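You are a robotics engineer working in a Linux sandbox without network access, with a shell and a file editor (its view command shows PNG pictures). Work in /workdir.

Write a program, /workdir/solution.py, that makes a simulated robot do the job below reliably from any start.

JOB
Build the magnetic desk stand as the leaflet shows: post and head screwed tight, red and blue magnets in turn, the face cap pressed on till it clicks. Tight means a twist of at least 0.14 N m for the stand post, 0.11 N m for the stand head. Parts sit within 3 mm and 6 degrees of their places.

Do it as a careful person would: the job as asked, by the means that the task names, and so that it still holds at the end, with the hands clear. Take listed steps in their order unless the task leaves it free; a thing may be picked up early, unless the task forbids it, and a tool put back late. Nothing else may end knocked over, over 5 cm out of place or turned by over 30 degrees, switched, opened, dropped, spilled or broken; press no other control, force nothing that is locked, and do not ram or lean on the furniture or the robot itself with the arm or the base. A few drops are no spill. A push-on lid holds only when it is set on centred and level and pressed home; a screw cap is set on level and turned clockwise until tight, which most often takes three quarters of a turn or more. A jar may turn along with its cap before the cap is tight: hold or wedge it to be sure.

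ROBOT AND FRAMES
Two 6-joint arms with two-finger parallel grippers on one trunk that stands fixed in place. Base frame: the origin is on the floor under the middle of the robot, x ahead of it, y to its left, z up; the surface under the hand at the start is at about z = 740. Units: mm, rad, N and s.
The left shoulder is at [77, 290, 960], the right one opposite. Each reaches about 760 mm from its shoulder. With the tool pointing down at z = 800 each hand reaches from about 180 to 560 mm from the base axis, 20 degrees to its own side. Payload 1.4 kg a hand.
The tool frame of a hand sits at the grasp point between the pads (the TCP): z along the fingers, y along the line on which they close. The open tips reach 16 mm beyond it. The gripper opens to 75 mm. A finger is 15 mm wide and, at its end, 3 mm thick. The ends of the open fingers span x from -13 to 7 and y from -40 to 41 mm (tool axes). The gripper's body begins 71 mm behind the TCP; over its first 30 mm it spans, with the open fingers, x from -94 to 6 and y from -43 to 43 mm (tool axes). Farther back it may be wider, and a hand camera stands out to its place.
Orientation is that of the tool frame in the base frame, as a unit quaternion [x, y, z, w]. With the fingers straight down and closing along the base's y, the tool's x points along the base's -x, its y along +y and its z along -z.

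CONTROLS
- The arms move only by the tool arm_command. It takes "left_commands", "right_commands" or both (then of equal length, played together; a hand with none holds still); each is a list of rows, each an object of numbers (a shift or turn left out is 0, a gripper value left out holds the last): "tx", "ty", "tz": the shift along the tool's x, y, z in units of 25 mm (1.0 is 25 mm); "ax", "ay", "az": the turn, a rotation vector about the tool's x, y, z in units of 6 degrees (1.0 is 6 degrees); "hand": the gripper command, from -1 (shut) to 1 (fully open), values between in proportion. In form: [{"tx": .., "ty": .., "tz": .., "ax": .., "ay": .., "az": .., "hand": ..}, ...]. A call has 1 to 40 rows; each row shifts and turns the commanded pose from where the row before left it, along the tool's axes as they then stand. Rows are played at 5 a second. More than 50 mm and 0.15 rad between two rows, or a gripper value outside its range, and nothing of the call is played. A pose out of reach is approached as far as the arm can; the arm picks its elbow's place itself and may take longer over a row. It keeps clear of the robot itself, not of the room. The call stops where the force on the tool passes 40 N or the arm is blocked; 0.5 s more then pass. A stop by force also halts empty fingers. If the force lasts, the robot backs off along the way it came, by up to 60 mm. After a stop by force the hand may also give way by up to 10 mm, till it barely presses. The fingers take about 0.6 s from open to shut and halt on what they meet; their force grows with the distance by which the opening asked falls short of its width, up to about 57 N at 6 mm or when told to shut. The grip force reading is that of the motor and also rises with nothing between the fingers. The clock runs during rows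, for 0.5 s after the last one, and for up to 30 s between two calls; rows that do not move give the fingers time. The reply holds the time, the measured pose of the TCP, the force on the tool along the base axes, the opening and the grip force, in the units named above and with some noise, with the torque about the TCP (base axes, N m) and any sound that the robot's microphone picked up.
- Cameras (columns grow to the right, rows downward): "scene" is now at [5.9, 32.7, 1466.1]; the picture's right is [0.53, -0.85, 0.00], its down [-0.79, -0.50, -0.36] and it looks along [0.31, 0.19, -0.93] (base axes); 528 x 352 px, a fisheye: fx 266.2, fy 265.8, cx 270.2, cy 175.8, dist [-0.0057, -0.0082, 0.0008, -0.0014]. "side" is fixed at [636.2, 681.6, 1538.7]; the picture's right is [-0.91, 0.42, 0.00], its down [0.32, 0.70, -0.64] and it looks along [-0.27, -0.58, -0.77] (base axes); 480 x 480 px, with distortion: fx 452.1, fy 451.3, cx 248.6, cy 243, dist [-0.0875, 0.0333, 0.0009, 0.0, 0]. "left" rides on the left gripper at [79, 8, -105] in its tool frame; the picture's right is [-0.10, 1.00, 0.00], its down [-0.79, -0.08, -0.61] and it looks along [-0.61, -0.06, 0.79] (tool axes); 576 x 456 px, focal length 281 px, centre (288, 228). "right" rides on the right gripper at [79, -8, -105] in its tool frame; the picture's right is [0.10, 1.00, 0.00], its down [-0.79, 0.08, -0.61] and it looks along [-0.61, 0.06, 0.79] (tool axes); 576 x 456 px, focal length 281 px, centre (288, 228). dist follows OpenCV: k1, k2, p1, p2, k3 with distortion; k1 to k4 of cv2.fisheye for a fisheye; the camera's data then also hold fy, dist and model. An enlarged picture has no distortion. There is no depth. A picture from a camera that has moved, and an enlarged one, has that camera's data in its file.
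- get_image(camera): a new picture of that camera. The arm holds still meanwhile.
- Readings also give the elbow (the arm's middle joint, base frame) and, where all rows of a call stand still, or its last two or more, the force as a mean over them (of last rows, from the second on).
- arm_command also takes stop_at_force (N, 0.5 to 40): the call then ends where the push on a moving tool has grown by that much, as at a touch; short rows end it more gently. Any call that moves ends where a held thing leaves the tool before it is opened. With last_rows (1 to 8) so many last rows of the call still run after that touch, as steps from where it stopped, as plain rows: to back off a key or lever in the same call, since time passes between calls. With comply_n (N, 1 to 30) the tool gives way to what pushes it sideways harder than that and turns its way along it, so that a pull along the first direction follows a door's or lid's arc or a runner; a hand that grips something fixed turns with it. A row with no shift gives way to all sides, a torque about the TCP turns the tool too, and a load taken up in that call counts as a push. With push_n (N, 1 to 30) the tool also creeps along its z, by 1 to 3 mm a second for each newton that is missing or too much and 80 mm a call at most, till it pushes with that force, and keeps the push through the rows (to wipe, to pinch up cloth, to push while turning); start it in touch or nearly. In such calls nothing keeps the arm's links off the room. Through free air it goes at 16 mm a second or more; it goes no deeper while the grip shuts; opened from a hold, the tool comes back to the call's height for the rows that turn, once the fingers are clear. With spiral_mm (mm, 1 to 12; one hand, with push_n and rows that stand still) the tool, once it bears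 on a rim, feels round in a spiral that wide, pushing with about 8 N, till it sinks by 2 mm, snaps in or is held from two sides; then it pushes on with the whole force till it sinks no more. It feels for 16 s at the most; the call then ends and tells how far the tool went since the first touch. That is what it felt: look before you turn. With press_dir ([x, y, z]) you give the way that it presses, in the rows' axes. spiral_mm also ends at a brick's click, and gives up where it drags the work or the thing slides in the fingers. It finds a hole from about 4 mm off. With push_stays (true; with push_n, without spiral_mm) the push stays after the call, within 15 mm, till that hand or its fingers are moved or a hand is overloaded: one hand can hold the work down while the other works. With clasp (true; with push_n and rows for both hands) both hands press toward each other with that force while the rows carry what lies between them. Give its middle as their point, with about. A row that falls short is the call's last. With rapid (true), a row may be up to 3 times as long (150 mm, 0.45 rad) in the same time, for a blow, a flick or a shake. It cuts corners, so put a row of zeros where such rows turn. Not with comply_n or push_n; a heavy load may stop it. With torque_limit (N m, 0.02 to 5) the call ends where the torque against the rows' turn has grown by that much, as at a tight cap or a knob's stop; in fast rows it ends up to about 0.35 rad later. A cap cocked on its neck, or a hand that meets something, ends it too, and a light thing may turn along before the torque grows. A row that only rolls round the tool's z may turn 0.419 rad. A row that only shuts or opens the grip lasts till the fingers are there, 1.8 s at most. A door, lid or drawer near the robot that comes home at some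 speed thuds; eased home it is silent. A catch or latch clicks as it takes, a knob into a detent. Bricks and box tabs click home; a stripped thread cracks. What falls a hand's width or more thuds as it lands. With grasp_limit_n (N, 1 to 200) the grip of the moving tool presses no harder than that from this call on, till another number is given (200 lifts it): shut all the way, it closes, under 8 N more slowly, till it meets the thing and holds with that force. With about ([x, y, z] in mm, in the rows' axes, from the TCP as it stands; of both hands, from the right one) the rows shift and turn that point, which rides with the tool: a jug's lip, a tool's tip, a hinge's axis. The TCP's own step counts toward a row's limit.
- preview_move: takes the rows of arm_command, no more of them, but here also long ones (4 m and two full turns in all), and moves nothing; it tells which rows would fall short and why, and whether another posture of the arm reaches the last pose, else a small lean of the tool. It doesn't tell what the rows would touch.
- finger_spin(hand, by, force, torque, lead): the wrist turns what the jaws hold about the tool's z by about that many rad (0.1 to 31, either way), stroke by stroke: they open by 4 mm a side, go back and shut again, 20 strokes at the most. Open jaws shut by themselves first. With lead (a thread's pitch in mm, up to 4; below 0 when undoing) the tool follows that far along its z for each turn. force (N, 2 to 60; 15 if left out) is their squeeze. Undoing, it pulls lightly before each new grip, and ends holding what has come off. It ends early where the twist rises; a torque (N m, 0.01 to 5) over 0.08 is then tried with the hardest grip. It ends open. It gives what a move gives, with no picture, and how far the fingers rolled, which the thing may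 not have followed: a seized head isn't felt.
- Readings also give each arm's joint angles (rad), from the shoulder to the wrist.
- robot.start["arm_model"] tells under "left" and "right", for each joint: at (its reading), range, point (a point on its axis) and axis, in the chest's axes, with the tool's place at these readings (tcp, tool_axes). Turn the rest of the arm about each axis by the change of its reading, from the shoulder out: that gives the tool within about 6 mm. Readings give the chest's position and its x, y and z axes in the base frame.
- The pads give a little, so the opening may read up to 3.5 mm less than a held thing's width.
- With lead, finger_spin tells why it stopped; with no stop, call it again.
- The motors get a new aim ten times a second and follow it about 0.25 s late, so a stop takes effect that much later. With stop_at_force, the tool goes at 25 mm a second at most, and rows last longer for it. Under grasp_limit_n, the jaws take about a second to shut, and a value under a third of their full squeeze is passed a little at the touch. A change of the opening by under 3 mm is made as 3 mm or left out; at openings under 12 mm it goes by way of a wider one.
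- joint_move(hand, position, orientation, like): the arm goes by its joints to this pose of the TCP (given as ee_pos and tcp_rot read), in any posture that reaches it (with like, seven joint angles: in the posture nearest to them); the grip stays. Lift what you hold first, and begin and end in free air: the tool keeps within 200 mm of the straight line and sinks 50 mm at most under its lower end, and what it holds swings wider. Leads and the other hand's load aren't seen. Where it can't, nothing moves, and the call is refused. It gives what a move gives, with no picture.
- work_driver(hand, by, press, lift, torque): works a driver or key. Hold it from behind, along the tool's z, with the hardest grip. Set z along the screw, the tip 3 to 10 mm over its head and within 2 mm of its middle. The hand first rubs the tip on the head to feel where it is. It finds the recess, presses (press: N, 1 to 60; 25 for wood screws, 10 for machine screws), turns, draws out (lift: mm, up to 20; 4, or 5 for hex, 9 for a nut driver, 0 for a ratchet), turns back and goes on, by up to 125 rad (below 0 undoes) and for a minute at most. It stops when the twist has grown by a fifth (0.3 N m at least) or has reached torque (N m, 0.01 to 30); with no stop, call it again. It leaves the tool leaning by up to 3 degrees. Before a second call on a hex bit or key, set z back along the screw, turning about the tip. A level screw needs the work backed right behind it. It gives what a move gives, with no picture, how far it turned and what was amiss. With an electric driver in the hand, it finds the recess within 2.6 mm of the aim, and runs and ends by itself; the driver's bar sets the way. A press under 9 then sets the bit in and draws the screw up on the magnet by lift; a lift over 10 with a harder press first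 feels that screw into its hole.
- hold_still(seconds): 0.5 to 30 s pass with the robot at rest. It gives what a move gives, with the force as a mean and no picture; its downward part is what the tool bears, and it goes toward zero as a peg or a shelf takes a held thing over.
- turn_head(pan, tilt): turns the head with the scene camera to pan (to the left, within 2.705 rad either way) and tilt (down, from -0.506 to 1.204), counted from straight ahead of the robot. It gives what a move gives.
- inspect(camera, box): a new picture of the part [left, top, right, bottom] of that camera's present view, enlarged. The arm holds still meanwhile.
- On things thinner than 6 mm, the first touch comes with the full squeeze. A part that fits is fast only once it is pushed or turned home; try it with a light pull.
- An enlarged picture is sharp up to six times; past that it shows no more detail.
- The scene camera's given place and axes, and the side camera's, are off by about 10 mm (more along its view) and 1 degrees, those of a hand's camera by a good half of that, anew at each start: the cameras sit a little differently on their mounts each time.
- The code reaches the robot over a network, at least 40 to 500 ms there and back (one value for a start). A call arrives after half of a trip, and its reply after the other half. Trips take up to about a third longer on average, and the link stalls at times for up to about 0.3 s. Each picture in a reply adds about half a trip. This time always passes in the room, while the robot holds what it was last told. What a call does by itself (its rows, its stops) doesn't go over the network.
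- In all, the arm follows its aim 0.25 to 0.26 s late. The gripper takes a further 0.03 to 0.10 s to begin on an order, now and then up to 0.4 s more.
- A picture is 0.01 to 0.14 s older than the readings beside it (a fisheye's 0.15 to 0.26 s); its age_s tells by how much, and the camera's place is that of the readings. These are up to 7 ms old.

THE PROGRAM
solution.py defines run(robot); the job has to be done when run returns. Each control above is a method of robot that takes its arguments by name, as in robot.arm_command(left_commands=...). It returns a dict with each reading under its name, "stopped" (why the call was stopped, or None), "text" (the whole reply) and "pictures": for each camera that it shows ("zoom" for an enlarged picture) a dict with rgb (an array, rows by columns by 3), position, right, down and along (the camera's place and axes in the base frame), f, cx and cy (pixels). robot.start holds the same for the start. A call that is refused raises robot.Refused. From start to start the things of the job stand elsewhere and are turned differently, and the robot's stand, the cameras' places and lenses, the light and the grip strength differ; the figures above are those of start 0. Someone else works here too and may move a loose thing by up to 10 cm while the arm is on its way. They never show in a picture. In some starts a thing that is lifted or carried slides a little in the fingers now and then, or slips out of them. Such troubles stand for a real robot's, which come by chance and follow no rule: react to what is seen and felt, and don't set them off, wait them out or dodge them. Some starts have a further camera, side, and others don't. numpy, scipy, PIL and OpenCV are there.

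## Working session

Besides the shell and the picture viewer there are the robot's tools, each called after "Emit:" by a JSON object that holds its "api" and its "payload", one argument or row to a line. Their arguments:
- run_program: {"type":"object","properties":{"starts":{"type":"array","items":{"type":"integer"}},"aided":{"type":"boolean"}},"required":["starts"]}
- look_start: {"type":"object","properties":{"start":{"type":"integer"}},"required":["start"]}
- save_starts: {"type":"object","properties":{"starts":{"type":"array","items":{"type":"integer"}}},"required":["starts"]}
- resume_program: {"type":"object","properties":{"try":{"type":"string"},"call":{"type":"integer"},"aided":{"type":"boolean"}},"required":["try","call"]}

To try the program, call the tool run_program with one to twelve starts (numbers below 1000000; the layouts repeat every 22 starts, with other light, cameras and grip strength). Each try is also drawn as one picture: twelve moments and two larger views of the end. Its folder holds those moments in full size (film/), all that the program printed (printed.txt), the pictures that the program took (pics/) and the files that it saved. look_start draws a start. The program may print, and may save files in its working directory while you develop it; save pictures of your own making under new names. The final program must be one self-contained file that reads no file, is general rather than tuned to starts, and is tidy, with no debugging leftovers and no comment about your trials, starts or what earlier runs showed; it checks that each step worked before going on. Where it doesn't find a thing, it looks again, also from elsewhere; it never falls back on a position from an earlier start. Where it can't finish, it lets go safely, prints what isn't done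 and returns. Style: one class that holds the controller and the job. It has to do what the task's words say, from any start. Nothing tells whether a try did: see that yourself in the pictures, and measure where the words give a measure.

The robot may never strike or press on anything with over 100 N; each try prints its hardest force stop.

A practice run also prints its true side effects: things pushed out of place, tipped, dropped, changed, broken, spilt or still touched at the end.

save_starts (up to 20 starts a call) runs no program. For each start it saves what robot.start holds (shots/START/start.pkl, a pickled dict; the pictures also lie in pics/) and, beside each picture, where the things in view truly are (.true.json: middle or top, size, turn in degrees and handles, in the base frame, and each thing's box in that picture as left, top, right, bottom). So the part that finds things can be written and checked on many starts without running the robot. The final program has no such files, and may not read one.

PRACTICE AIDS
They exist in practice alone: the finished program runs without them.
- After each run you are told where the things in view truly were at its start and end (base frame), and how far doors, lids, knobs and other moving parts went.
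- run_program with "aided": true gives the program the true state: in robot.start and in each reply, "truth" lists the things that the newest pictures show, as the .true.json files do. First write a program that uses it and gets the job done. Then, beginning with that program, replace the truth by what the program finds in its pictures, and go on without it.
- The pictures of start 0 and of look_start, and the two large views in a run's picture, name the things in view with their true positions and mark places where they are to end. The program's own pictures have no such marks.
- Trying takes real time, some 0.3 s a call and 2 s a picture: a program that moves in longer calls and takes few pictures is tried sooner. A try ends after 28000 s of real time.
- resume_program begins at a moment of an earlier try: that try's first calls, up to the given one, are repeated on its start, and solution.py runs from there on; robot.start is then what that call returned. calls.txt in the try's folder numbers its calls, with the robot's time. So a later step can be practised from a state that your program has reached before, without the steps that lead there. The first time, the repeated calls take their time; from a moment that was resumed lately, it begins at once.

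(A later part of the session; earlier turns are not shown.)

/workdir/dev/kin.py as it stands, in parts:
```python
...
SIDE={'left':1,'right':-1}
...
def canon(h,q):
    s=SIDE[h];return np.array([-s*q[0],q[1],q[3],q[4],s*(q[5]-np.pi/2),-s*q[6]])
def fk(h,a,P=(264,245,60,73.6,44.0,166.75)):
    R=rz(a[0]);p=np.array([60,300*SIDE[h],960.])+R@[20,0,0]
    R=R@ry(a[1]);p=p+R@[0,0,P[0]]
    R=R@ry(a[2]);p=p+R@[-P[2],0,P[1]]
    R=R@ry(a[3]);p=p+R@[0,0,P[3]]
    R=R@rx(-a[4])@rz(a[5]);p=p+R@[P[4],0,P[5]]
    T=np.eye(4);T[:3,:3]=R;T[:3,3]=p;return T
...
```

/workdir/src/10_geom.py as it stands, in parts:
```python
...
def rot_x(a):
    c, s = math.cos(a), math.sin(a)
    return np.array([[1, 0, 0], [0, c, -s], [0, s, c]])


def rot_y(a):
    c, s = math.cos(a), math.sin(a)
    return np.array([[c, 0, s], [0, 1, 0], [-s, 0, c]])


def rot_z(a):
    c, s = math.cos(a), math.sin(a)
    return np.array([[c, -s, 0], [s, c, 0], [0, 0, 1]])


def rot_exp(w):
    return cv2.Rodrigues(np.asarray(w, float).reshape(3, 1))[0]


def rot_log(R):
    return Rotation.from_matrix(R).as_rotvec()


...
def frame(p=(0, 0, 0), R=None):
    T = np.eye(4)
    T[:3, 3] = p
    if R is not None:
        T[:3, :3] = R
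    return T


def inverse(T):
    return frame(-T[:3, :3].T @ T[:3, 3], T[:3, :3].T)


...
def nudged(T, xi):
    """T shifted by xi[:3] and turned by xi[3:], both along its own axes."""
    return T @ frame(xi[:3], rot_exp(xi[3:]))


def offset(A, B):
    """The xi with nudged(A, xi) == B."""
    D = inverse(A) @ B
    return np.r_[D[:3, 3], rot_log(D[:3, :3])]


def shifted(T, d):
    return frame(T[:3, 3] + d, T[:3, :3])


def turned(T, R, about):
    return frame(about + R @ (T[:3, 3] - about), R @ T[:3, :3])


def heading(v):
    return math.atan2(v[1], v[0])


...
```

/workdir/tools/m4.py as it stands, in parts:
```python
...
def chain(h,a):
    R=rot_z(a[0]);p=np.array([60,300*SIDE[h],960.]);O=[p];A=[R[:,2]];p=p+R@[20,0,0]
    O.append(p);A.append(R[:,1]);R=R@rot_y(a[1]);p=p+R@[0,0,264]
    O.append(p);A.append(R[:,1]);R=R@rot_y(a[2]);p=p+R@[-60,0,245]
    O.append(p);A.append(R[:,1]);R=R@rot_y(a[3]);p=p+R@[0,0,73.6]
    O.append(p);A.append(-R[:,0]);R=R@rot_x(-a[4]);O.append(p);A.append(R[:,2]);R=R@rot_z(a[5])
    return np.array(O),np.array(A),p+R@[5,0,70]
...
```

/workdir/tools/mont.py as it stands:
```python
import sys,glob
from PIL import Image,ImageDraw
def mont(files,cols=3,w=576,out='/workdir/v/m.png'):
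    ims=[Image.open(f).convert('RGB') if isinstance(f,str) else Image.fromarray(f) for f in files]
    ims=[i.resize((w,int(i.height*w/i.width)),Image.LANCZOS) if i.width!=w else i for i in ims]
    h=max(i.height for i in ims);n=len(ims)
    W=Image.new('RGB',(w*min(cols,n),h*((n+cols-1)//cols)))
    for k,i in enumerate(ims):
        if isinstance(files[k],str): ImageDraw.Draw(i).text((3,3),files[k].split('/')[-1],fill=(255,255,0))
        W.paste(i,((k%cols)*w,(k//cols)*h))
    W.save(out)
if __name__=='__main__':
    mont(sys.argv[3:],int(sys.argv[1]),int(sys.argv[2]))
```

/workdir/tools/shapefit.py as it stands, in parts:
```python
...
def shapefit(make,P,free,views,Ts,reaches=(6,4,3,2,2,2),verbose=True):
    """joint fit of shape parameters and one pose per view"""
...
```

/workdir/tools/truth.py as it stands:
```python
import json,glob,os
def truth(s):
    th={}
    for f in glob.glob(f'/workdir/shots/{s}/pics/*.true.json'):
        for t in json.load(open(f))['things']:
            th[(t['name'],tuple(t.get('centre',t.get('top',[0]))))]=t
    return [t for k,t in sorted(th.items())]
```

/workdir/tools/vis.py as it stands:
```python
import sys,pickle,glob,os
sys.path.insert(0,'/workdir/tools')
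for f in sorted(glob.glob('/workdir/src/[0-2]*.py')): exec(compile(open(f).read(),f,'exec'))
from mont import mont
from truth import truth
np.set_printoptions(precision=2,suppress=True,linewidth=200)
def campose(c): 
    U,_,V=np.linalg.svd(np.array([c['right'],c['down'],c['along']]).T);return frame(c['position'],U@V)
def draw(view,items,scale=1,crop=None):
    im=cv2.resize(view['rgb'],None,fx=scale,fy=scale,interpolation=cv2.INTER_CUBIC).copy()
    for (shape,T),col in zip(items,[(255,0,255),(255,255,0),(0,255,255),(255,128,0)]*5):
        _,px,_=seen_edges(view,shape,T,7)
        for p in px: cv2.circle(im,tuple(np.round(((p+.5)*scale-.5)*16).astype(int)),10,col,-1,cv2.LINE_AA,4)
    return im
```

```bash
cd /workdir
cat > tools/m6.py <<'E'
exec(open('tools/m4.py').read().split('for F,D in')[0])
def tau(h,a,F,M):
    O,A,_=chain(h,a);p=fk(h,a)[:3,3];return np.array([A[j]@(np.cross((p-O[j])/1000,F)+M) for j in range(6)])
for f in sorted(glob.glob('runs/008*/log.pkl')):
    L=pickle.load(open(f,'rb'))[1:];lag=np.array([l[0]-l[1] for l in L]);t=np.array([tau('left',l[1],np.array(l[2]),np.array(l[3])) for l in L])
    print(np.array([np.r_[np.polyfit(lag[:,j],t[:,j],1),np.corrcoef(lag[:,j],t[:,j])[0,1]] for j in range(6)]).T)
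for F,D in pickle.load(open('v/cal.pkl','rb')):
  for h in SIDE:
    S=[d for d in D if d['h']==h];a=[canon(h,d['r'][h+'_joint angles']) for d in S]
    lag=np.array([d['cmd']-q for d,q in zip(S,a)]);t=np.array([tau(h,q,np.array(d['r'][h+'_wrist_force']),np.array(d['r'][h+'_moment'])) for d,q in zip(S,a)])
    print(h,np.array([np.polyfit(lag[:,j],t[:,j],1) for j in range(6)]).T.ravel(),'lag',np.degrees(np.percentile(lag,[10,90],axis=0)).ravel())
for s in range(24):
    t={x['name']:x for x in truth(s)}
    if 'desk stand leaflet' in t: print(s,np.array(t['desk stand leaflet']['centre'])-t['desk stand pallet']['centre'],t['desk stand leaflet']['yaw'],t['desk stand leaflet']['size'],end=' | ')
E
python3 tools/m6.py; python3 - <<'E'
from PIL import Image
im=Image.open('/workdir/shots/0/pics/000_side.png').crop((0,130,240,400)).resize((720,810),Image.LANCZOS);im.save('/workdir/v/m.png')
E
```

```text
[[-13.56  -6.12 -17.24 -10.01  -4.13  -2.46]
 [  0.01   0.09   0.1    0.07   0.01   0.01]
 [ -0.29  -0.34  -0.34  -0.34  -0.5   -0.72]]
[[-13.03  -5.95  -4.17  -8.46  -4.21  -2.45]
 [  0.01   0.23   0.35   0.24   0.01   0.  ]
 [ -0.35  -0.24  -0.06  -0.22  -0.55  -0.69]]
left [-27.06   9.43 -62.68  38.59  -1.42  -5.52   0.03   0.03   0.29   0.2   -0.01   0.04] lag [-0.23 -1.95 -0.77 -1.   -0.91 -0.81  0.28  1.18  1.01  0.56  0.6   0.87]
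right [-18.48  11.98 -39.2   29.14  -1.39  -2.51   0.09   0.07   0.18   0.11   0.     0.01] lag [-0.18 -1.96 -1.22 -0.8  -1.01 -1.09  0.62  1.34  1.24  0.95  0.68  0.97]
left [-24.66   5.35 -45.4   38.5    2.05  -6.06  -0.04   0.07   0.16   0.16  -0.01   0.05] lag [-0.46 -1.7  -1.22 -0.91 -0.81 -0.86  0.49  1.56  0.97  0.68  0.98  0.88]
right [-14.05   1.14 -33.81  20.98  -0.65  -3.73   0.04   0.12   0.05   0.17   0.    -0.01] lag [-0.17 -1.16 -1.7  -0.77 -1.03 -1.04  0.47  1.23  0.57  1.13  0.81  0.9 ]
2 [318.  -5. 122.] -84.0 [420.0, 193.0, 265.0] | 4 [283.  46. 122.] -95.0 [420.0, 193.0, 265.0] | 5 [293.  79. 122.] -82.0 [420.0, 193.0, 265.0] | 8 [299.  90. 122.] -95.0 [420.0, 193.0, 265.0] | 9 [294.  19. 122.] -94.0 [420.0, 193.0, 265.0] | 10 [304.  52. 122.] -94.0 [420.0, 193.0, 265.0] | 14 [303.  26. 122.] -99.0 [420.0, 193.0, 265.0] | 16 [298. 128. 122.] -94.0 [420.0, 193.0, 265.0] | 17 [311. -62. 122.] -95.0 [420.0, 193.0, 265.0] | 23 [287.  30. 122.] -85.0 [420.0, 193.0, 265.0] | 
```

View /workdir/v/m.png

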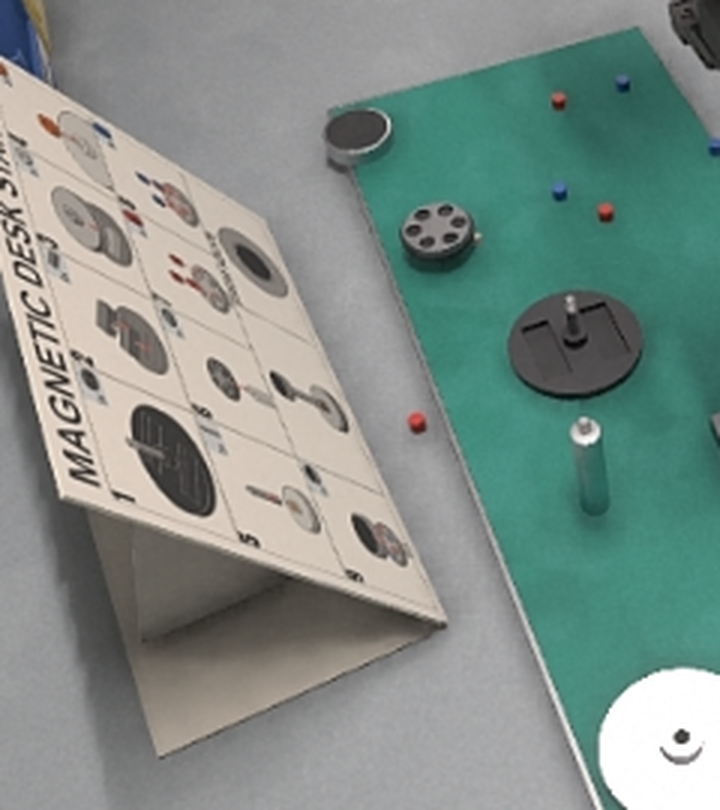

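```bash
cd /workdir; cat > src/20_arm.py <<'E'

# ---------------------------------------------------------------- the arm

def chain(hand, a):
    """The tool pose and the six joint axes (points, directions) at joint angles a."""
    base = np.array([60.0, 300.0 * SIDE[hand], 960.0])
    R0 = rot_z(a[0])
    shoulder = base + 20 * R0[:, 0]
    elbow = shoulder + R0 @ rot_y(a[1]) @ (0, 0, UPPER_ARM)
    wrist = elbow + R0 @ rot_y(a[1] + a[2]) @ (-FOREARM[1], 0, FOREARM[0])
    R3 = R0 @ rot_y(a[1] + a[2] + a[3])
    knuckle = wrist + WRIST * R3[:, 2]
    R = R3 @ rot_x(-a[4]) @ rot_z(a[5])
    points = np.array([base, shoulder, elbow, wrist, knuckle, knuckle])
    axes = np.array([R0[:, 2], R0[:, 1], R0[:, 1], R0[:, 1], -R3[:, 0], R[:, 2]])
    return frame(knuckle + R @ TOOL, R), points, axes


def forward(hand, a):
    return chain(hand, a)[0]


def jacobian(hand, a, point=None):
    """How a point on the tool shifts (mm) and the tool turns (rad) with each joint."""
    T, points, axes = chain(hand, a)
    return np.r_[np.cross(axes, (T[:3, 3] if point is None else point) - points).T, axes.T]


def backward(hand, T):
    """The joint angles for tool pose T, or None where the arm is too short."""
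    R = T[:3, :3]
    w = T[:3, 3] - R @ TOOL - (60, 300 * SIDE[hand], 960)
    a0 = heading(w)
    local = rot_z(-a0) @ R
    a4 = math.asin(np.clip(local[1, 2], -1, 1))
    pitch = math.atan2(local[0, 2], local[2, 2]) % (2 * math.pi)
    a5 = heading((rot_y(pitch) @ rot_x(-a4)).T @ local[:, 0])
    out = math.hypot(w[0], w[1]) - 20 - WRIST * math.sin(pitch)
    up = w[2] - WRIST * math.cos(pitch)
    fore = math.hypot(*FOREARM)
    c = (out * out + up * up - UPPER_ARM ** 2 - fore ** 2) / (2 * UPPER_ARM * fore)
    if abs(c) >= 1:
        return None
    bend = math.acos(c)
    a1 = math.atan2(out, up) - math.atan2(fore * math.sin(bend), UPPER_ARM + fore * c)
    a2 = bend + math.atan2(FOREARM[1], FOREARM[0])
    return np.array([a0, a1, a2, pitch - a1 - a2, a4, a5])


def true_pose(hand, a, x):
    """The tool pose at read angles a, given the arm's errors x: base, joint zeros, sag and hand."""
    _, points, _ = chain(hand, a)
    out = (points[4] - points[1:4]) @ rot_z(a[0])[:, 0] / 500
    T = forward(hand, a + x[5:11] + np.r_[0, x[11:14] * out, 0, 0])
    return nudged(shifted(turned(T, rot_exp((x[3], x[4], 0)), points[0]), x[:3]), x[14:20])


def tool_axes(yaw, pitch):
    """The tool with its pads closing level, facing along yaw, its tips leaning forward by pitch."""
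    return rot_z(yaw) @ np.diag([-1.0, 1.0, -1.0]) @ rot_y(-pitch)

E
cat > src/00_head.py <<'E'
"""Builds the magnetic desk stand with two soft arms, steered by their hand cameras."""
import itertools
import math

import cv2
import numpy as np
from scipy.spatial import ConvexHull
from scipy.spatial.transform import Rotation

DEG = math.pi / 180
UP = np.array([0.0, 0.0, 1.0])

# The arm (mm, rad). Joints: base, shoulder, elbow, wrist pitch, wrist swing, roll.
SIDE = {"left": 1, "right": -1}
UPPER_ARM, FOREARM, WRIST, TOOL = 264.0, (245.0, 60.0), 73.6, np.array([44.0, 0.0, 166.75])
JOINT_LOW = np.array([-2.0, -1.0, 0.45, -1.5, -1.45, -2.03])
JOINT_HIGH = np.array([2.0, 1.9, 2.75, 1.5, 1.45, 2.03])
DEAD_BAND = np.array([0.3, 1.3, 0.65, 0.65, 0.65, 0.75]) * DEG
STIFFNESS = np.array([80.0, 80.0, 80.0, 10.0, 10.0, 10.0])        # N m / rad
ARM_SPREAD = np.r_[12, 12, 7, np.array([0.8, 0.8, 2, 3, 3, 4, 3, 4, 0.7, 0.7, 0.7]) * DEG,
                   1, 1, 1, np.array([0.6, 0.6, 0.6]) * DEG]

EDGE_WEIGHT = 0.25        # worth of one edge point, in 1 / px^2
E
cat > src/30_ctrl.py <<'E'

class Trouble(Exception):
    """A step did not work out."""


class DeskStandJob:
    def __init__(self, robot):
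        self.robot = robot
        self.now = robot.start
        self.aim = {hand: self.angles(hand) for hand in SIDE}
        self.band = {hand: DEAD_BAND.copy() for hand in SIDE}
        self.errors = {hand: np.zeros(len(ARM_SPREAD)) for hand in SIDE}
        self.sightings = {hand: [] for hand in SIDE}
        self.lens = {hand: inverse(self.read_pose(hand)) @ self.given_pose(robot.start["pictures"][hand])
                     for hand in SIDE}
        self.held = {hand: None for hand in SIDE}

    # ------------------------------------------------------------ readings

    def read_pose(self, hand):
        return frame(self.now[hand + "_ee_pos"], Rotation.from_quat(self.now[hand + "_tcp_rot"]).as_matrix())

    @staticmethod
    def given_pose(picture):
        u, _, v = np.linalg.svd(np.array([picture["right"], picture["down"], picture["along"]], float).T)
        return frame(picture["position"], u @ v)

    def angles(self, hand):
        """The joint angles, made finer with the tool's pose, since all readings are rounded."""
        q, s = self.now[hand + "_joint angles"], SIDE[hand]
        a = np.array([-s * q[0], q[1], q[3], q[4], s * (q[5] - math.pi / 2), -s * q[6]])
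        T, read = forward(hand, a), self.read_pose(hand)
        weight = np.r_[[1 / 0.08] * 3, [1 / 0.001] * 3]
        J = jacobian(hand, a) * weight[:, None]
        miss = np.r_[read[:3, 3] - T[:3, 3], rot_log(read[:3, :3] @ T[:3, :3].T)] * weight
        return a + np.linalg.solve(J.T @ J + np.eye(6) / 0.0006 ** 2, J.T @ miss)

    def tool(self, hand):
        return true_pose(hand, self.angles(hand), self.errors[hand])

    def opening(self, hand):
        return self.now[hand + "_gripper_width"]

    def solve(self, hand, T, margin=0.0):
        """The angles to be read when the tool truly stands at T, or None."""
        goal = T
        for _ in range(4):
            a = backward(hand, goal)
            if a is None:
                return None
            goal = T @ inverse(true_pose(hand, a, self.errors[hand])) @ goal
        return a if np.all(a > JOINT_LOW + margin) and np.all(a < JOINT_HIGH - margin) else None

    # ------------------------------------------------------------ moving

    def play(self, hand, aims, width=None, rest=0, **options):
        """Lead the motors through a list of joint aims, one row each unless a step is too long."""
        rows, last, pose = [], self.aim[hand], forward(hand, self.aim[hand])
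        for aim in aims:
            xi = offset(pose, forward(hand, aim))
            n = max(1, math.ceil(max(np.linalg.norm(xi[:3]) / 40, np.linalg.norm(xi[3:]) / 0.13,
                                     np.abs(aim - last).max() / 0.16)))
            for k in range(1, n + 1):
                goal = forward(hand, last + (aim - last) * k / n)
                xi = offset(pose, goal)
                rows.append(dict(zip(("tx", "ty", "tz", "ax", "ay", "az"),
                                     map(float, np.r_[xi[:3] / 25, xi[3:] / (6 * DEG)]))))
                pose = goal
            last = aim
        rows += [{"tx": 0.0} for _ in range(rest)]
        if width is not None:
            rows[0]["hand"] = float(np.clip(width / 37.55 - 1, -1, 1))
        self.aim[hand] = last
        for first in range(0, len(rows), 40):
            self.now = self.robot.arm_command(**{hand + "_commands": rows[first:first + 40]}, **options)

    # ------------------------------------------------------------ cameras

    def picture(self, camera, box=None):
        if box is None:
            return self.robot.get_image(camera=camera)["pictures"][camera]
        return self.robot.inspect(camera=camera, box=[int(round(b)) for b in box])["pictures"]["zoom"]

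E
cat > build.sh <<'E'
#!/bin/bash
# usage: build.sh [dev tail file]; without one builds the final program
cd /workdir
if [ -n "$1" ]; then cat src/[0-8]*.py "$@" > solution.py; else cat src/*.py > solution.py; fi
python3 -m py_compile solution.py
E
chmod +x build.sh; cat > dev/t_survey.py <<'E'
import pickle
def fish(p,P):
    T=DeskStandJob.given_pose(p);q=(np.array(P,float)-T[:3,3])@T[:3,:3]
    return cv2.fisheye.projectPoints(q.reshape(-1,1,3),np.zeros(3),np.zeros(3),np.array([[p['f'],0,p['cx']],[0,p['fy'],p['cy']],[0,0,1.]]),np.array(p['dist'],float))[0].reshape(-1,2)
def run(robot):
    j=DeskStandJob(robot);log={'start':robot.start}
    for h in SIDE:
        j.play(h,[backward(h,frame((208,476*SIDE[h],980),tool_axes(SIDE[h]*50*DEG,0)))],rest=2)
    j.now=robot.turn_head(pan=0,tilt=1.0)
    robot.hold_still(seconds=0.5)
    p=j.picture('scene');log['scene']=p
    c=np.array([t['centre'] for t in robot.start['truth'] if t['name']=='desk stand pallet'][0])
    log['tiles']=[]
    for dy in(-290,0,290):
        u=fish(p,[c+[dx,dy+e,0] for dx in(-230,260) for e in(-170,170)]);m=(u.min(0)+u.max(0))/2;half=(u.max(0)-u.min(0)).max()/2
        log['tiles'].append(j.picture('scene',[*(m-half),*(m+half)]))
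    log['tips']=[]
    for h in SIDE:
        for w in (16,44,70):
            j.play(h,[backward(h,frame(c+[-70,60*SIDE[h]+(-110 if h=='right' else 0),130],tool_axes(-SIDE[h]*20*DEG,0)))],width=w,rest=5)
            log['tips'].append((h,j.opening(h),j.lens[h],j.picture(h,[288-25-w,160,288+25+w,260])))
        j.play(h,[backward(h,frame((208,476*SIDE[h],980),tool_axes(SIDE[h]*50*DEG,0)))])
    pickle.dump(log,open('log.pkl','wb'))
E
./build.sh dev/t_survey.py
```

```text
(no output)
```

Emit:
{"api": "run_program", "payload": {
  "starts": [2,5,6,8,11,12,14,15,17,22],
  "aided": true
}}

```text
start 2: the program crashed; ended at 22 s after 16 calls; force stops 0; side effects: none; picture: runs/010_start2/film.png
truly, at the start (base frame, mm): ballast weight middle [295.0, 235.0, 759.0], turned -87.0 degrees; ballast weight middle [360.0, 235.0, 759.0], turned -94.0 degrees; foot cover middle [409.0, 428.0, 764.0], turned -118.0 degrees; trim ring middle [315.0, 365.0, 757.0], turned -90.0 degrees; red magnet middle [442.0, 176.0, 758.0], turned 128.0 degrees; blue magnet middle [247.0, 145.0, 758.0], turned -106.0 degrees; red magnet middle [299.0, -120.0, 758.0], turned -17.0 degrees; blue magnet middle [261.0, 15.0, 758.0], turned -84.0 degrees; red magnet middle [350.0, -166.0, 758.0], turned -90.0 degrees; blue magnet middle [290.0, -166.0, 758.0], turned -90.0 degrees; stand post middle [465.0, 235.0, 800.0], turned -90.0 degrees; stand head middle [221.0, 80.0, 755.0], turned 62.0 degrees; face cap middle [465.0, -165.0, 760.0], turned -90.0 degrees; stand foot middle [430.0, 100.0, 780.0], turned -90.0 degrees; desk stand pallet middle [390.0, 100.0, 751.0], turned -90.0 degrees; desk stand leaflet middle [708.0, 95.0, 873.0], turned -84.0 degrees
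truly, at the end (base frame, mm): ballast weight middle [295.0, 235.0, 759.0], turned -87.0 degrees; ballast weight middle [360.0, 235.0, 759.0], turned -94.0 degrees; foot cover middle [409.0, 428.0, 764.0], turned -118.0 degrees; trim ring middle [315.0, 365.0, 757.0], turned -90.0 degrees; red magnet middle [442.0, 176.0, 758.0], turned 128.0 degrees; blue magnet middle [247.0, 145.0, 758.0], turned -106.0 degrees; red magnet middle [299.0, -120.0, 758.0], turned -17.0 degrees; blue magnet middle [261.0, 15.0, 758.0], turned -84.0 degrees; blue magnet middle [290.0, -166.0, 758.0], turned -90.0 degrees; stand post middle [465.0, 235.0, 800.0], turned -90.0 degrees; stand head middle [221.0, 80.0, 755.0], turned 62.0 degrees; face cap middle [465.0, -165.0, 760.0], turned -90.0 degrees
Traceback (most recent call last):
  File "solution.py", line 467, in run
    j.play(h,[backward(h,frame(c+[-70,60*SIDE[h]+(-110 if h=='right' else 0),130],tool_axes(-SIDE[h]*20*DEG,0)))],width=w,rest=5)
    ~~~~~~^^^^^^^^^^^^^^^^^^^^^^^^^^^^^^^^^^^^^^^^^^^^^^^^^^^^^^^^^^^^^^^^^^^^^^^^^^^^^^^^^^^^^^^^^^^^^^^^^^^^^^^^^^^^^^^^^^^^^^^
  File "solution.py", line 439, in play
    self.now = self.robot.arm_command(**{hand + "_commands": rows[first:first + 40]}, **options)
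               ~~~~~~~~~~~~~~~~~~~~~~^^^^^^^^^^^^^^^^^^^^^^^^^^^^^^^^^^^^^^^^^^^^^^^^^^^^^^^^^^^
Refused: row 10 steps farther than a row can; nothing moved

start 5: the program crashed; ended at 3 s after 2 calls; force stops 0; side effects: none; picture: runs/010_start5/film.png
truly, at the start (base frame, mm): ballast weight middle [295.0, 185.0, 759.0], turned -87.0 degrees; ballast weight middle [360.0, 185.0, 759.0], turned -94.0 degrees; foot cover middle [457.0, 408.0, 763.0], turned -142.0 degrees; trim ring middle [315.0, 315.0, 757.0], turned -90.0 degrees; red magnet middle [241.0, -132.0, 758.0], turned 79.0 degrees; blue magnet middle [532.0, -125.0, 758.0], turned -122.0 degrees; red magnet middle [226.0, 136.0, 746.0], turned 94.0 degrees; blue magnet middle [265.0, 57.0, 758.0], turned -18.0 degrees; red magnet middle [350.0, -216.0, 758.0], turned -90.0 degrees; blue magnet middle [290.0, -216.0, 758.0], turned -90.0 degrees; stand post middle [465.0, 185.0, 800.0], turned -90.0 degrees; stand head middle [429.0, -102.0, 763.0], turned -43.0 degrees; face cap middle [465.0, -215.0, 760.0], turned -90.0 degrees; desk stand pallet middle [390.0, 50.0, 751.0], turned -90.0 degrees; stand foot middle [430.0, 50.0, 780.0], turned -90.0 degrees; desk stand leaflet middle [683.0, 129.0, 873.0], turned -82.0 degrees
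truly, at the end (base frame, mm): ballast weight middle [295.0, 185.0, 759.0], turned -87.0 degrees; ballast weight middle [360.0, 185.0, 759.0], turned -94.0 degrees; foot cover middle [457.0, 408.0, 763.0], turned -142.0 degrees; trim ring middle [315.0, 315.0, 757.0], turned -90.0 degrees; red magnet middle [241.0, -132.0, 758.0], turned 79.0 degrees; blue magnet middle [532.0, -125.0, 758.0], turned -122.0 degrees; red magnet middle [226.0, 136.0, 746.0], turned 94.0 degrees; blue magnet middle [265.0, 57.0, 758.0], turned -18.0 degrees; red magnet middle [350.0, -216.0, 758.0], turned -90.0 degrees; blue magnet middle [290.0, -216.0, 758.0], turned -90.0 degrees; stand post middle [465.0, 185.0, 800.0], turned -90.0 degrees; stand head middle [429.0, -102.0, 763.0], turned -43.0 degrees; face cap middle [465.0, -215.0, 760.0], turned -90.0 degrees; desk stand pallet middle [390.0, 50.0, 751.0], turned -90.0 degrees; stand foot middle [430.0, 50.0, 780.0], turned -90.0 degrees; blue t-shirt middle [557.0, 653.0, 784.0], its own corners (two of the hem, then the upper outer ends) [[463.0, 645.0, 743.0], [567.0, 671.0, 742.0], [476.0, 528.0, 752.0], [489.0, 712.0, 741.0]], the middle of its top edge [666.0, 621.0, 744.0], 12% lying open
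Traceback (most recent call last):
  File "solution.py", line 455, in run
    j.play(h,[backward(h,frame((208,476*SIDE[h],980),tool_axes(SIDE[h]*50*DEG,0)))],rest=2)
    ~~~~~~^^^^^^^^^^^^^^^^^^^^^^^^^^^^^^^^^^^^^^^^^^^^^^^^^^^^^^^^^^^^^^^^^^^^^^^^^^^^^^^^^
  File "solution.py", line 439, in play
    self.now = self.robot.arm_command(**{hand + "_commands": rows[first:first + 40]}, **options)
               ~~~~~~~~~~~~~~~~~~~~~~^^^^^^^^^^^^^^^^^^^^^^^^^^^^^^^^^^^^^^^^^^^^^^^^^^^^^^^^^^^
Refused: row 1 steps farther than a row can; nothing moved

start 6: the program crashed; ended at 9 s after 9 calls; force stops 0; side effects: none; picture: runs/010_start6/film.png
truly, at the start (base frame, mm): ballast weight middle [445.0, 235.0, 759.0], turned -87.0 degrees; ballast weight middle [510.0, 235.0, 759.0], turned -94.0 degrees; foot cover middle [569.0, 453.0, 764.0], turned 141.0 degrees; trim ring middle [465.0, 365.0, 757.0], turned -90.0 degrees; red magnet middle [457.0, -37.0, 758.0], turned 111.0 degrees; blue magnet middle [675.0, -92.0, 758.0], turned 127.0 degrees; red magnet middle [380.0, 156.0, 746.0], turned 88.0 degrees; blue magnet middle [384.0, 44.0, 746.0], turned 88.0 degrees; red magnet middle [500.0, -166.0, 758.0], turned -90.0 degrees; blue magnet middle [440.0, -166.0, 758.0], turned -90.0 degrees; stand post middle [615.0, 235.0, 800.0], turned -90.0 degrees; stand head middle [595.0, -24.0, 763.0], turned 178.0 degrees; face cap middle [711.0, -191.0, 755.0], turned 77.0 degrees; desk stand pallet middle [540.0, 100.0, 751.0], turned -90.0 degrees; stand foot middle [580.0, 100.0, 780.0], turned -90.0 degrees
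truly, at the end (base frame, mm): ballast weight middle [445.0, 235.0, 759.0], turned -87.0 degrees; ballast weight middle [510.0, 235.0, 759.0], turned -94.0 degrees; foot cover middle [569.0, 453.0, 764.0], turned 141.0 degrees; trim ring middle [465.0, 365.0, 757.0], turned -90.0 degrees; red magnet middle [457.0, -37.0, 758.0], turned 111.0 degrees; blue magnet middle [675.0, -92.0, 758.0], turned 127.0 degrees; red magnet middle [380.0, 156.0, 746.0], turned 88.0 degrees; blue magnet middle [384.0, 44.0, 746.0], turned 88.0 degrees; red magnet middle [500.0, -166.0, 758.0], turned -90.0 degrees; blue magnet middle [440.0, -166.0, 758.0], turned -90.0 degrees; stand post middle [615.0, 235.0, 800.0], turned -90.0 degrees; stand head middle [595.0, -24.0, 763.0], turned 178.0 degrees; face cap middle [711.0, -191.0, 755.0], turned 77.0 degrees
Traceback (most recent call last):
  File "solution.py", line 467, in run
    j.play(h,[backward(h,frame(c+[-70,60*SIDE[h]+(-110 if h=='right' else 0),130],tool_axes(-SIDE[h]*20*DEG,0)))],width=w,rest=5)
    ~~~~~~^^^^^^^^^^^^^^^^^^^^^^^^^^^^^^^^^^^^^^^^^^^^^^^^^^^^^^^^^^^^^^^^^^^^^^^^^^^^^^^^^^^^^^^^^^^^^^^^^^^^^^^^^^^^^^^^^^^^^^^
  File "solution.py", line 439, in play
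    self.now = self.robot.arm_command(**{hand + "_commands": rows[first:first + 40]}, **options)
               ~~~~~~~~~~~~~~~~~~~~~~^^^^^^^^^^^^^^^^^^^^^^^^^^^^^^^^^^^^^^^^^^^^^^^^^^^^^^^^^^^
Refused: row 11 steps farther than a row can; nothing moved

start 8: the program crashed; ended at 24 s after 16 calls; force stops 0; side effects: none; picture: runs/010_start8/film.png
truly, at the start (base frame, mm): ballast weight middle [295.0, 285.0, 759.0], turned -87.0 degrees; ballast weight middle [360.0, 285.0, 759.0], turned -94.0 degrees; foot cover middle [415.0, 457.0, 764.0], turned 61.0 degrees; trim ring middle [315.0, 415.0, 757.0], turned -90.0 degrees; red magnet middle [537.0, -30.0, 758.0], turned -101.0 degrees; blue magnet middle [347.0, -32.0, 758.0], turned -16.0 degrees; red magnet middle [266.0, 8.0, 758.0], turned 21.0 degrees; blue magnet middle [295.0, 131.0, 758.0], turned -137.0 degrees; red magnet middle [350.0, -116.0, 758.0], turned -90.0 degrees; blue magnet middle [290.0, -116.0, 758.0], turned -90.0 degrees; stand post middle [465.0, 285.0, 800.0], turned -90.0 degrees; stand head middle [437.0, -68.0, 763.0], turned 129.0 degrees; face cap middle [553.0, -158.0, 756.0], turned 153.0 degrees; desk stand pallet middle [390.0, 150.0, 751.0], turned -90.0 degrees; stand foot middle [430.0, 150.0, 780.0], turned -90.0 degrees; desk stand leaflet middle [689.0, 240.0, 873.0], turned -95.0 degrees
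truly, at the end (base frame, mm): ballast weight middle [295.0, 285.0, 759.0], turned -87.0 degrees; ballast weight middle [360.0, 285.0, 759.0], turned -94.0 degrees; foot cover middle [415.0, 457.0, 764.0], turned 61.0 degrees; trim ring middle [315.0, 415.0, 757.0], turned -90.0 degrees; red magnet middle [537.0, -30.0, 758.0], turned -101.0 degrees; blue magnet middle [347.0, -32.0, 758.0], turned -16.0 degrees; red magnet middle [266.0, 8.0, 758.0], turned 21.0 degrees; blue magnet middle [295.0, 131.0, 758.0], turned -137.0 degrees; red magnet middle [350.0, -116.0, 758.0], turned -90.0 degrees; stand post middle [465.0, 285.0, 800.0], turned -90.0 degrees; stand head middle [437.0, -68.0, 763.0], turned 129.0 degrees; face cap middle [553.0, -158.0, 756.0], turned 153.0 degrees; desk stand pallet middle [390.0, 150.0, 751.0], turned -90.0 degrees; stand foot middle [430.0, 150.0, 780.0], turned -90.0 degrees
Traceback (most recent call last):
  File "solution.py", line 467, in run
    j.play(h,[backward(h,frame(c+[-70,60*SIDE[h]+(-110 if h=='right' else 0),130],tool_axes(-SIDE[h]*20*DEG,0)))],width=w,rest=5)
    ~~~~~~^^^^^^^^^^^^^^^^^^^^^^^^^^^^^^^^^^^^^^^^^^^^^^^^^^^^^^^^^^^^^^^^^^^^^^^^^^^^^^^^^^^^^^^^^^^^^^^^^^^^^^^^^^^^^^^^^^^^^^^
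  File "solution.py", line 439, in play
    self.now = self.robot.arm_command(**{hand + "_commands": rows[first:first + 40]}, **options)
               ~~~~~~~~~~~~~~~~~~~~~~^^^^^^^^^^^^^^^^^^^^^^^^^^^^^^^^^^^^^^^^^^^^^^^^^^^^^^^^^^^
Refused: row 9 steps farther than a row can; nothing moved

start 11: the program ran to its end; ended at 30 s after 22 calls; force stops 0; side effects: none; picture: runs/010_start11/film.png
truly, at the start (base frame, mm): ballast weight middle [295.0, 135.0, 759.0], turned -87.0 degrees; ballast weight middle [360.0, 135.0, 759.0], turned -94.0 degrees; foot cover middle [455.0, 265.0, 764.0], turned -90.0 degrees; trim ring middle [315.0, 265.0, 757.0], turned -90.0 degrees; red magnet middle [295.0, 63.0, 758.0], turned 163.0 degrees; blue magnet middle [397.0, -246.0, 758.0], turned -23.0 degrees; red magnet middle [259.0, -195.0, 758.0], turned 69.0 degrees; blue magnet middle [343.0, -133.0, 758.0], turned 144.0 degrees; red magnet middle [350.0, -266.0, 758.0], turned -90.0 degrees; blue magnet middle [290.0, -266.0, 758.0], turned -90.0 degrees; stand post middle [465.0, 135.0, 800.0], turned -90.0 degrees; stand head middle [258.0, -105.0, 763.0], turned 119.0 degrees; face cap middle [551.0, -278.0, 757.0], turned 41.0 degrees; desk stand pallet middle [390.0, 0.0, 751.0], turned -90.0 degrees; stand foot middle [430.0, 0.0, 780.0], turned -90.0 degrees
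truly, at the end (base frame, mm): ballast weight middle [295.0, 135.0, 759.0], turned -87.0 degrees; ballast weight middle [360.0, 135.0, 759.0], turned -94.0 degrees; foot cover middle [455.0, 265.0, 764.0], turned -90.0 degrees; trim ring middle [315.0, 265.0, 757.0], turned -90.0 degrees; red magnet middle [295.0, 63.0, 758.0], turned 163.0 degrees; blue magnet middle [397.0, -246.0, 758.0], turned -23.0 degrees; red magnet middle [259.0, -195.0, 758.0], turned 69.0 degrees; blue magnet middle [343.0, -133.0, 758.0], turned 144.0 degrees; red magnet middle [350.0, -266.0, 758.0], turned -90.0 degrees; blue magnet middle [290.0, -266.0, 758.0], turned -90.0 degrees; stand post middle [465.0, 135.0, 800.0], turned -90.0 degrees; stand head middle [258.0, -105.0, 763.0], turned 119.0 degrees; face cap middle [551.0, -278.0, 757.0], turned 41.0 degrees; blue t-shirt middle [557.0, 603.0, 784.0], its own corners (two of the hem, then the upper outer ends) [[463.0, 595.0, 743.0], [567.0, 621.0, 742.0], [476.0, 478.0, 752.0], [489.0, 662.0, 741.0]], the middle of its top edge [666.0, 571.0, 744.0], 12% lying open

start 12: the program crashed; ended at 8 s after 9 calls; force stops 0; side effects: none; picture: runs/010_start12/film.png
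truly, at the start (base frame, mm): ballast weight middle [395.0, 135.0, 759.0], turned -87.0 degrees; ballast weight middle [460.0, 135.0, 759.0], turned -94.0 degrees; foot cover middle [583.0, 346.0, 764.0], turned 68.0 degrees; trim ring middle [415.0, 265.0, 757.0], turned -90.0 degrees; red magnet middle [435.0, -234.0, 758.0], turned 127.0 degrees; blue magnet middle [386.0, -229.0, 758.0], turned 179.0 degrees; red magnet middle [356.0, -179.0, 758.0], turned -164.0 degrees; blue magnet middle [330.0, 15.0, 746.0], turned -90.0 degrees; red magnet middle [450.0, -266.0, 758.0], turned -90.0 degrees; blue magnet middle [390.0, -266.0, 758.0], turned -90.0 degrees; stand post middle [565.0, 135.0, 800.0], turned -90.0 degrees; stand head middle [531.0, -188.0, 763.0], turned -167.0 degrees; face cap middle [656.0, -264.0, 756.0], turned 26.0 degrees; desk stand pallet middle [490.0, 0.0, 751.0], turned -90.0 degrees; stand foot middle [530.0, 0.0, 780.0], turned -90.0 degrees
truly, at the end (base frame, mm): ballast weight middle [395.0, 135.0, 759.0], turned -87.0 degrees; ballast weight middle [460.0, 135.0, 759.0], turned -94.0 degrees; foot cover middle [583.0, 346.0, 764.0], turned 68.0 degrees; trim ring middle [415.0, 265.0, 757.0], turned -90.0 degrees; red magnet middle [435.0, -234.0, 758.0], turned 127.0 degrees; blue magnet middle [386.0, -229.0, 758.0], turned 179.0 degrees; red magnet middle [356.0, -179.0, 758.0], turned -164.0 degrees; blue magnet middle [330.0, 15.0, 746.0], turned -90.0 degrees; red magnet middle [450.0, -266.0, 758.0], turned -90.0 degrees; blue magnet middle [390.0, -266.0, 758.0], turned -90.0 degrees; stand post middle [565.0, 135.0, 800.0], turned -90.0 degrees; stand head middle [531.0, -188.0, 763.0], turned -167.0 degrees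; face cap middle [656.0, -264.0, 756.0], turned 26.0 degrees
Traceback (most recent call last):
  File "solution.py", line 467, in run
    j.play(h,[backward(h,frame(c+[-70,60*SIDE[h]+(-110 if h=='right' else 0),130],tool_axes(-SIDE[h]*20*DEG,0)))],width=w,rest=5)
    ~~~~~~^^^^^^^^^^^^^^^^^^^^^^^^^^^^^^^^^^^^^^^^^^^^^^^^^^^^^^^^^^^^^^^^^^^^^^^^^^^^^^^^^^^^^^^^^^^^^^^^^^^^^^^^^^^^^^^^^^^^^^^
  File "solution.py", line 439, in play
    self.now = self.robot.arm_command(**{hand + "_commands": rows[first:first + 40]}, **options)
               ~~~~~~~~~~~~~~~~~~~~~~^^^^^^^^^^^^^^^^^^^^^^^^^^^^^^^^^^^^^^^^^^^^^^^^^^^^^^^^^^^
Refused: row 9 steps farther than a row can; nothing moved

start 14: the program crashed; ended at 0 s after 1 calls; force stops 0; side effects: none; picture: runs/010_start14/film.png
truly, at the start (base frame, mm): ballast weight middle [295.0, 135.0, 759.0], turned -87.0 degrees; ballast weight middle [360.0, 135.0, 759.0], turned -94.0 degrees; foot cover middle [444.0, 309.0, 764.0], turned 135.0 degrees; trim ring middle [315.0, 265.0, 757.0], turned -90.0 degrees; red magnet middle [539.0, -224.0, 758.0], turned 158.0 degrees; blue magnet middle [570.0, -237.0, 746.0], turned -83.0 degrees; red magnet middle [318.0, -147.0, 758.0], turned 61.0 degrees; blue magnet middle [226.0, -58.0, 746.0], turned 89.0 degrees; red magnet middle [350.0, -266.0, 758.0], turned -90.0 degrees; blue magnet middle [290.0, -266.0, 758.0], turned -90.0 degrees; stand post middle [465.0, 135.0, 800.0], turned -90.0 degrees; stand head middle [422.0, -144.0, 763.0], turned -18.0 degrees; face cap middle [513.0, -315.0, 760.0], turned 124.0 degrees; desk stand pallet middle [390.0, 0.0, 751.0], turned -90.0 degrees; stand foot middle [430.0, 0.0, 780.0], turned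 -90.0 degrees; desk stand leaflet middle [693.0, 26.0, 873.0], turned -99.0 degrees
truly, at the end (base frame, mm): ballast weight middle [295.0, 135.0, 759.0], turned -87.0 degrees; ballast weight middle [360.0, 135.0, 759.0], turned -94.0 degrees; foot cover middle [444.0, 309.0, 764.0], turned 135.0 degrees; trim ring middle [315.0, 265.0, 757.0], turned -90.0 degrees; red magnet middle [539.0, -224.0, 758.0], turned 158.0 degrees; blue magnet middle [570.0, -237.0, 746.0], turned -83.0 degrees; red magnet middle [318.0, -147.0, 758.0], turned 61.0 degrees; blue magnet middle [226.0, -58.0, 746.0], turned 89.0 degrees; red magnet middle [350.0, -266.0, 758.0], turned -90.0 degrees; blue magnet middle [290.0, -266.0, 758.0], turned -90.0 degrees; stand post middle [465.0, 135.0, 800.0], turned -90.0 degrees; stand head middle [422.0, -144.0, 763.0], turned -18.0 degrees; face cap middle [513.0, -315.0, 760.0], turned 124.0 degrees; desk stand pallet middle [390.0, 0.0, 751.0], turned -90.0 degrees; stand foot middle [430.0, 0.0, 780.0], turned -90.0 degrees; desk stand leaflet middle [693.0, 26.0, 873.0], turned -99.0 degrees
Traceback (most recent call last):
  File "solution.py", line 455, in run
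    j.play(h,[backward(h,frame((208,476*SIDE[h],980),tool_axes(SIDE[h]*50*DEG,0)))],rest=2)
    ~~~~~~^^^^^^^^^^^^^^^^^^^^^^^^^^^^^^^^^^^^^^^^^^^^^^^^^^^^^^^^^^^^^^^^^^^^^^^^^^^^^^^^^
  File "solution.py", line 439, in play
    self.now = self.robot.arm_command(**{hand + "_commands": rows[first:first + 40]}, **options)
               ~~~~~~~~~~~~~~~~~~~~~~^^^^^^^^^^^^^^^^^^^^^^^^^^^^^^^^^^^^^^^^^^^^^^^^^^^^^^^^^^^
Refused: row 1 steps farther than a row can; nothing moved

start 15: the program ran to its end; ended at 33 s after 22 calls; force stops 0; side effects: none; picture: runs/010_start15/film.png
truly, at the start (base frame, mm): ballast weight middle [295.0, 135.0, 759.0], turned -87.0 degrees; ballast weight middle [360.0, 135.0, 759.0], turned -94.0 degrees; foot cover middle [412.0, 326.0, 764.0], turned -166.0 degrees; trim ring middle [315.0, 265.0, 757.0], turned -90.0 degrees; red magnet middle [560.0, 76.0, 746.0], turned -64.0 degrees; blue magnet middle [228.0, -200.0, 746.0], turned 85.0 degrees; red magnet middle [537.0, -35.0, 758.0], turned 176.0 degrees; blue magnet middle [314.0, -159.0, 758.0], turned -175.0 degrees; red magnet middle [350.0, -266.0, 758.0], turned -90.0 degrees; blue magnet middle [290.0, -266.0, 758.0], turned -90.0 degrees; stand post middle [465.0, 135.0, 800.0], turned -90.0 degrees; stand head middle [455.0, -176.0, 763.0], turned -23.0 degrees; face cap middle [509.0, -290.0, 760.0], turned -62.0 degrees; desk stand pallet middle [390.0, 0.0, 751.0], turned -90.0 degrees; stand foot middle [430.0, 0.0, 780.0], turned -90.0 degrees
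truly, at the end (base frame, mm): ballast weight middle [295.0, 135.0, 759.0], turned -87.0 degrees; ballast weight middle [360.0, 135.0, 759.0], turned -94.0 degrees; foot cover middle [412.0, 326.0, 764.0], turned -166.0 degrees; trim ring middle [315.0, 265.0, 757.0], turned -90.0 degrees; red magnet middle [560.0, 76.0, 746.0], turned -64.0 degrees; blue magnet middle [228.0, -200.0, 746.0], turned 85.0 degrees; red magnet middle [537.0, -35.0, 758.0], turned 176.0 degrees; blue magnet middle [314.0, -159.0, 758.0], turned -175.0 degrees; red magnet middle [350.0, -266.0, 758.0], turned -90.0 degrees; blue magnet middle [290.0, -266.0, 758.0], turned -90.0 degrees; stand post middle [465.0, 135.0, 800.0], turned -90.0 degrees; stand head middle [455.0, -176.0, 763.0], turned -23.0 degrees; face cap middle [509.0, -290.0, 760.0], turned -62.0 degrees; blue t-shirt middle [557.0, 603.0, 784.0], its own corners (two of the hem, then the upper outer ends) [[463.0, 595.0, 743.0], [567.0, 621.0, 742.0], [476.0, 478.0, 752.0], [489.0, 662.0, 741.0]], the middle of its top edge [666.0, 571.0, 744.0], 12% lying open

start 17: the program crashed; ended at 19 s after 16 calls; force stops 0; side effects: none; picture: runs/010_start17/film.png
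truly, at the start (base frame, mm): ballast weight middle [295.0, 235.0, 759.0], turned -87.0 degrees; ballast weight middle [360.0, 235.0, 759.0], turned -94.0 degrees; foot cover middle [409.0, 425.0, 764.0], turned 5.0 degrees; trim ring middle [315.0, 365.0, 757.0], turned -90.0 degrees; red magnet middle [405.0, -80.0, 758.0], turned -45.0 degrees; blue magnet middle [242.0, 162.0, 758.0], turned 110.0 degrees; red magnet middle [563.0, -53.0, 746.0], turned 141.0 degrees; blue magnet middle [298.0, -35.0, 758.0], turned -172.0 degrees; red magnet middle [350.0, -166.0, 758.0], turned -90.0 degrees; blue magnet middle [290.0, -166.0, 758.0], turned -90.0 degrees; stand post middle [465.0, 235.0, 800.0], turned -90.0 degrees; stand head middle [465.0, -35.0, 763.0], turned -90.0 degrees; face cap middle [484.0, -172.0, 760.0], turned -54.0 degrees; stand foot middle [430.0, 100.0, 780.0], turned -90.0 degrees; desk stand pallet middle [390.0, 100.0, 751.0], turned -90.0 degrees; desk stand leaflet middle [701.0, 38.0, 873.0], turned -95.0 degrees
truly, at the end (base frame, mm): ballast weight middle [295.0, 235.0, 759.0], turned -87.0 degrees; ballast weight middle [360.0, 235.0, 759.0], turned -94.0 degrees; foot cover middle [409.0, 425.0, 764.0], turned 5.0 degrees; trim ring middle [315.0, 365.0, 757.0], turned -90.0 degrees; red magnet middle [405.0, -80.0, 758.0], turned -45.0 degrees; blue magnet middle [242.0, 162.0, 758.0], turned 110.0 degrees; red magnet middle [563.0, -53.0, 746.0], turned 141.0 degrees; blue magnet middle [298.0, -35.0, 758.0], turned -172.0 degrees; red magnet middle [350.0, -166.0, 758.0], turned -90.0 degrees; blue magnet middle [290.0, -166.0, 758.0], turned -90.0 degrees; stand post middle [465.0, 235.0, 800.0], turned -90.0 degrees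; stand head middle [465.0, -35.0, 763.0], turned -90.0 degrees; face cap middle [484.0, -172.0, 760.0], turned -54.0 degrees
Traceback (most recent call last):
  File "solution.py", line 467, in run
    j.play(h,[backward(h,frame(c+[-70,60*SIDE[h]+(-110 if h=='right' else 0),130],tool_axes(-SIDE[h]*20*DEG,0)))],width=w,rest=5)
    ~~~~~~^^^^^^^^^^^^^^^^^^^^^^^^^^^^^^^^^^^^^^^^^^^^^^^^^^^^^^^^^^^^^^^^^^^^^^^^^^^^^^^^^^^^^^^^^^^^^^^^^^^^^^^^^^^^^^^^^^^^^^^
  File "solution.py", line 439, in play
    self.now = self.robot.arm_command(**{hand + "_commands": rows[first:first + 40]}, **options)
               ~~~~~~~~~~~~~~~~~~~~~~^^^^^^^^^^^^^^^^^^^^^^^^^^^^^^^^^^^^^^^^^^^^^^^^^^^^^^^^^^^
Refused: row 10 steps farther than a row can; nothing moved

start 22: the program ran to its end; ended at 31 s after 22 calls; force stops 0; side effects: none; picture: runs/010_start22/film.png
truly, at the start (base frame, mm): ballast weight middle [345.0, 185.0, 759.0], turned -87.0 degrees; ballast weight middle [410.0, 185.0, 759.0], turned -94.0 degrees; foot cover middle [530.0, 374.0, 764.0], turned -153.0 degrees; trim ring middle [365.0, 315.0, 757.0], turned -90.0 degrees; red magnet middle [608.0, 64.0, 746.0], turned 130.0 degrees; blue magnet middle [437.0, -108.0, 758.0], turned 151.0 degrees; red magnet middle [411.0, -69.0, 758.0], turned 22.0 degrees; blue magnet middle [298.0, -106.0, 758.0], turned -91.0 degrees; red magnet middle [400.0, -216.0, 758.0], turned -90.0 degrees; blue magnet middle [340.0, -216.0, 758.0], turned -90.0 degrees; stand post middle [515.0, 185.0, 800.0], turned -90.0 degrees; stand head middle [543.0, -94.0, 763.0], turned 141.0 degrees; face cap middle [572.0, -243.0, 760.0], turned -43.0 degrees; desk stand pallet middle [440.0, 50.0,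 751.0], turned -90.0 degrees; stand foot middle [480.0, 50.0, 780.0], turned -90.0 degrees
truly, at the end (base frame, mm): ballast weight middle [345.0, 185.0, 759.0], turned -87.0 degrees; ballast weight middle [410.0, 185.0, 759.0], turned -94.0 degrees; foot cover middle [530.0, 374.0, 764.0], turned -153.0 degrees; trim ring middle [365.0, 315.0, 757.0], turned -90.0 degrees; red magnet middle [608.0, 64.0, 746.0], turned 130.0 degrees; blue magnet middle [437.0, -108.0, 758.0], turned 151.0 degrees; red magnet middle [411.0, -69.0, 758.0], turned 22.0 degrees; blue magnet middle [298.0, -106.0, 758.0], turned -91.0 degrees; red magnet middle [400.0, -216.0, 758.0], turned -90.0 degrees; blue magnet middle [340.0, -216.0, 758.0], turned -90.0 degrees; stand post middle [515.0, 185.0, 800.0], turned -90.0 degrees; stand head middle [543.0, -94.0, 763.0], turned 141.0 degrees; face cap middle [572.0, -243.0, 760.0], turned -43.0 degrees
```

```bash
cd /workdir; python3 tools/mont.py 3 528 $(ls runs/010_start{2,6,12}/pics/*zoom.png | awk '{n=split($0,a,"/"); c[a[2]]++; if (c[a[2]]<=3) print}')
```

```text
(no output)
```

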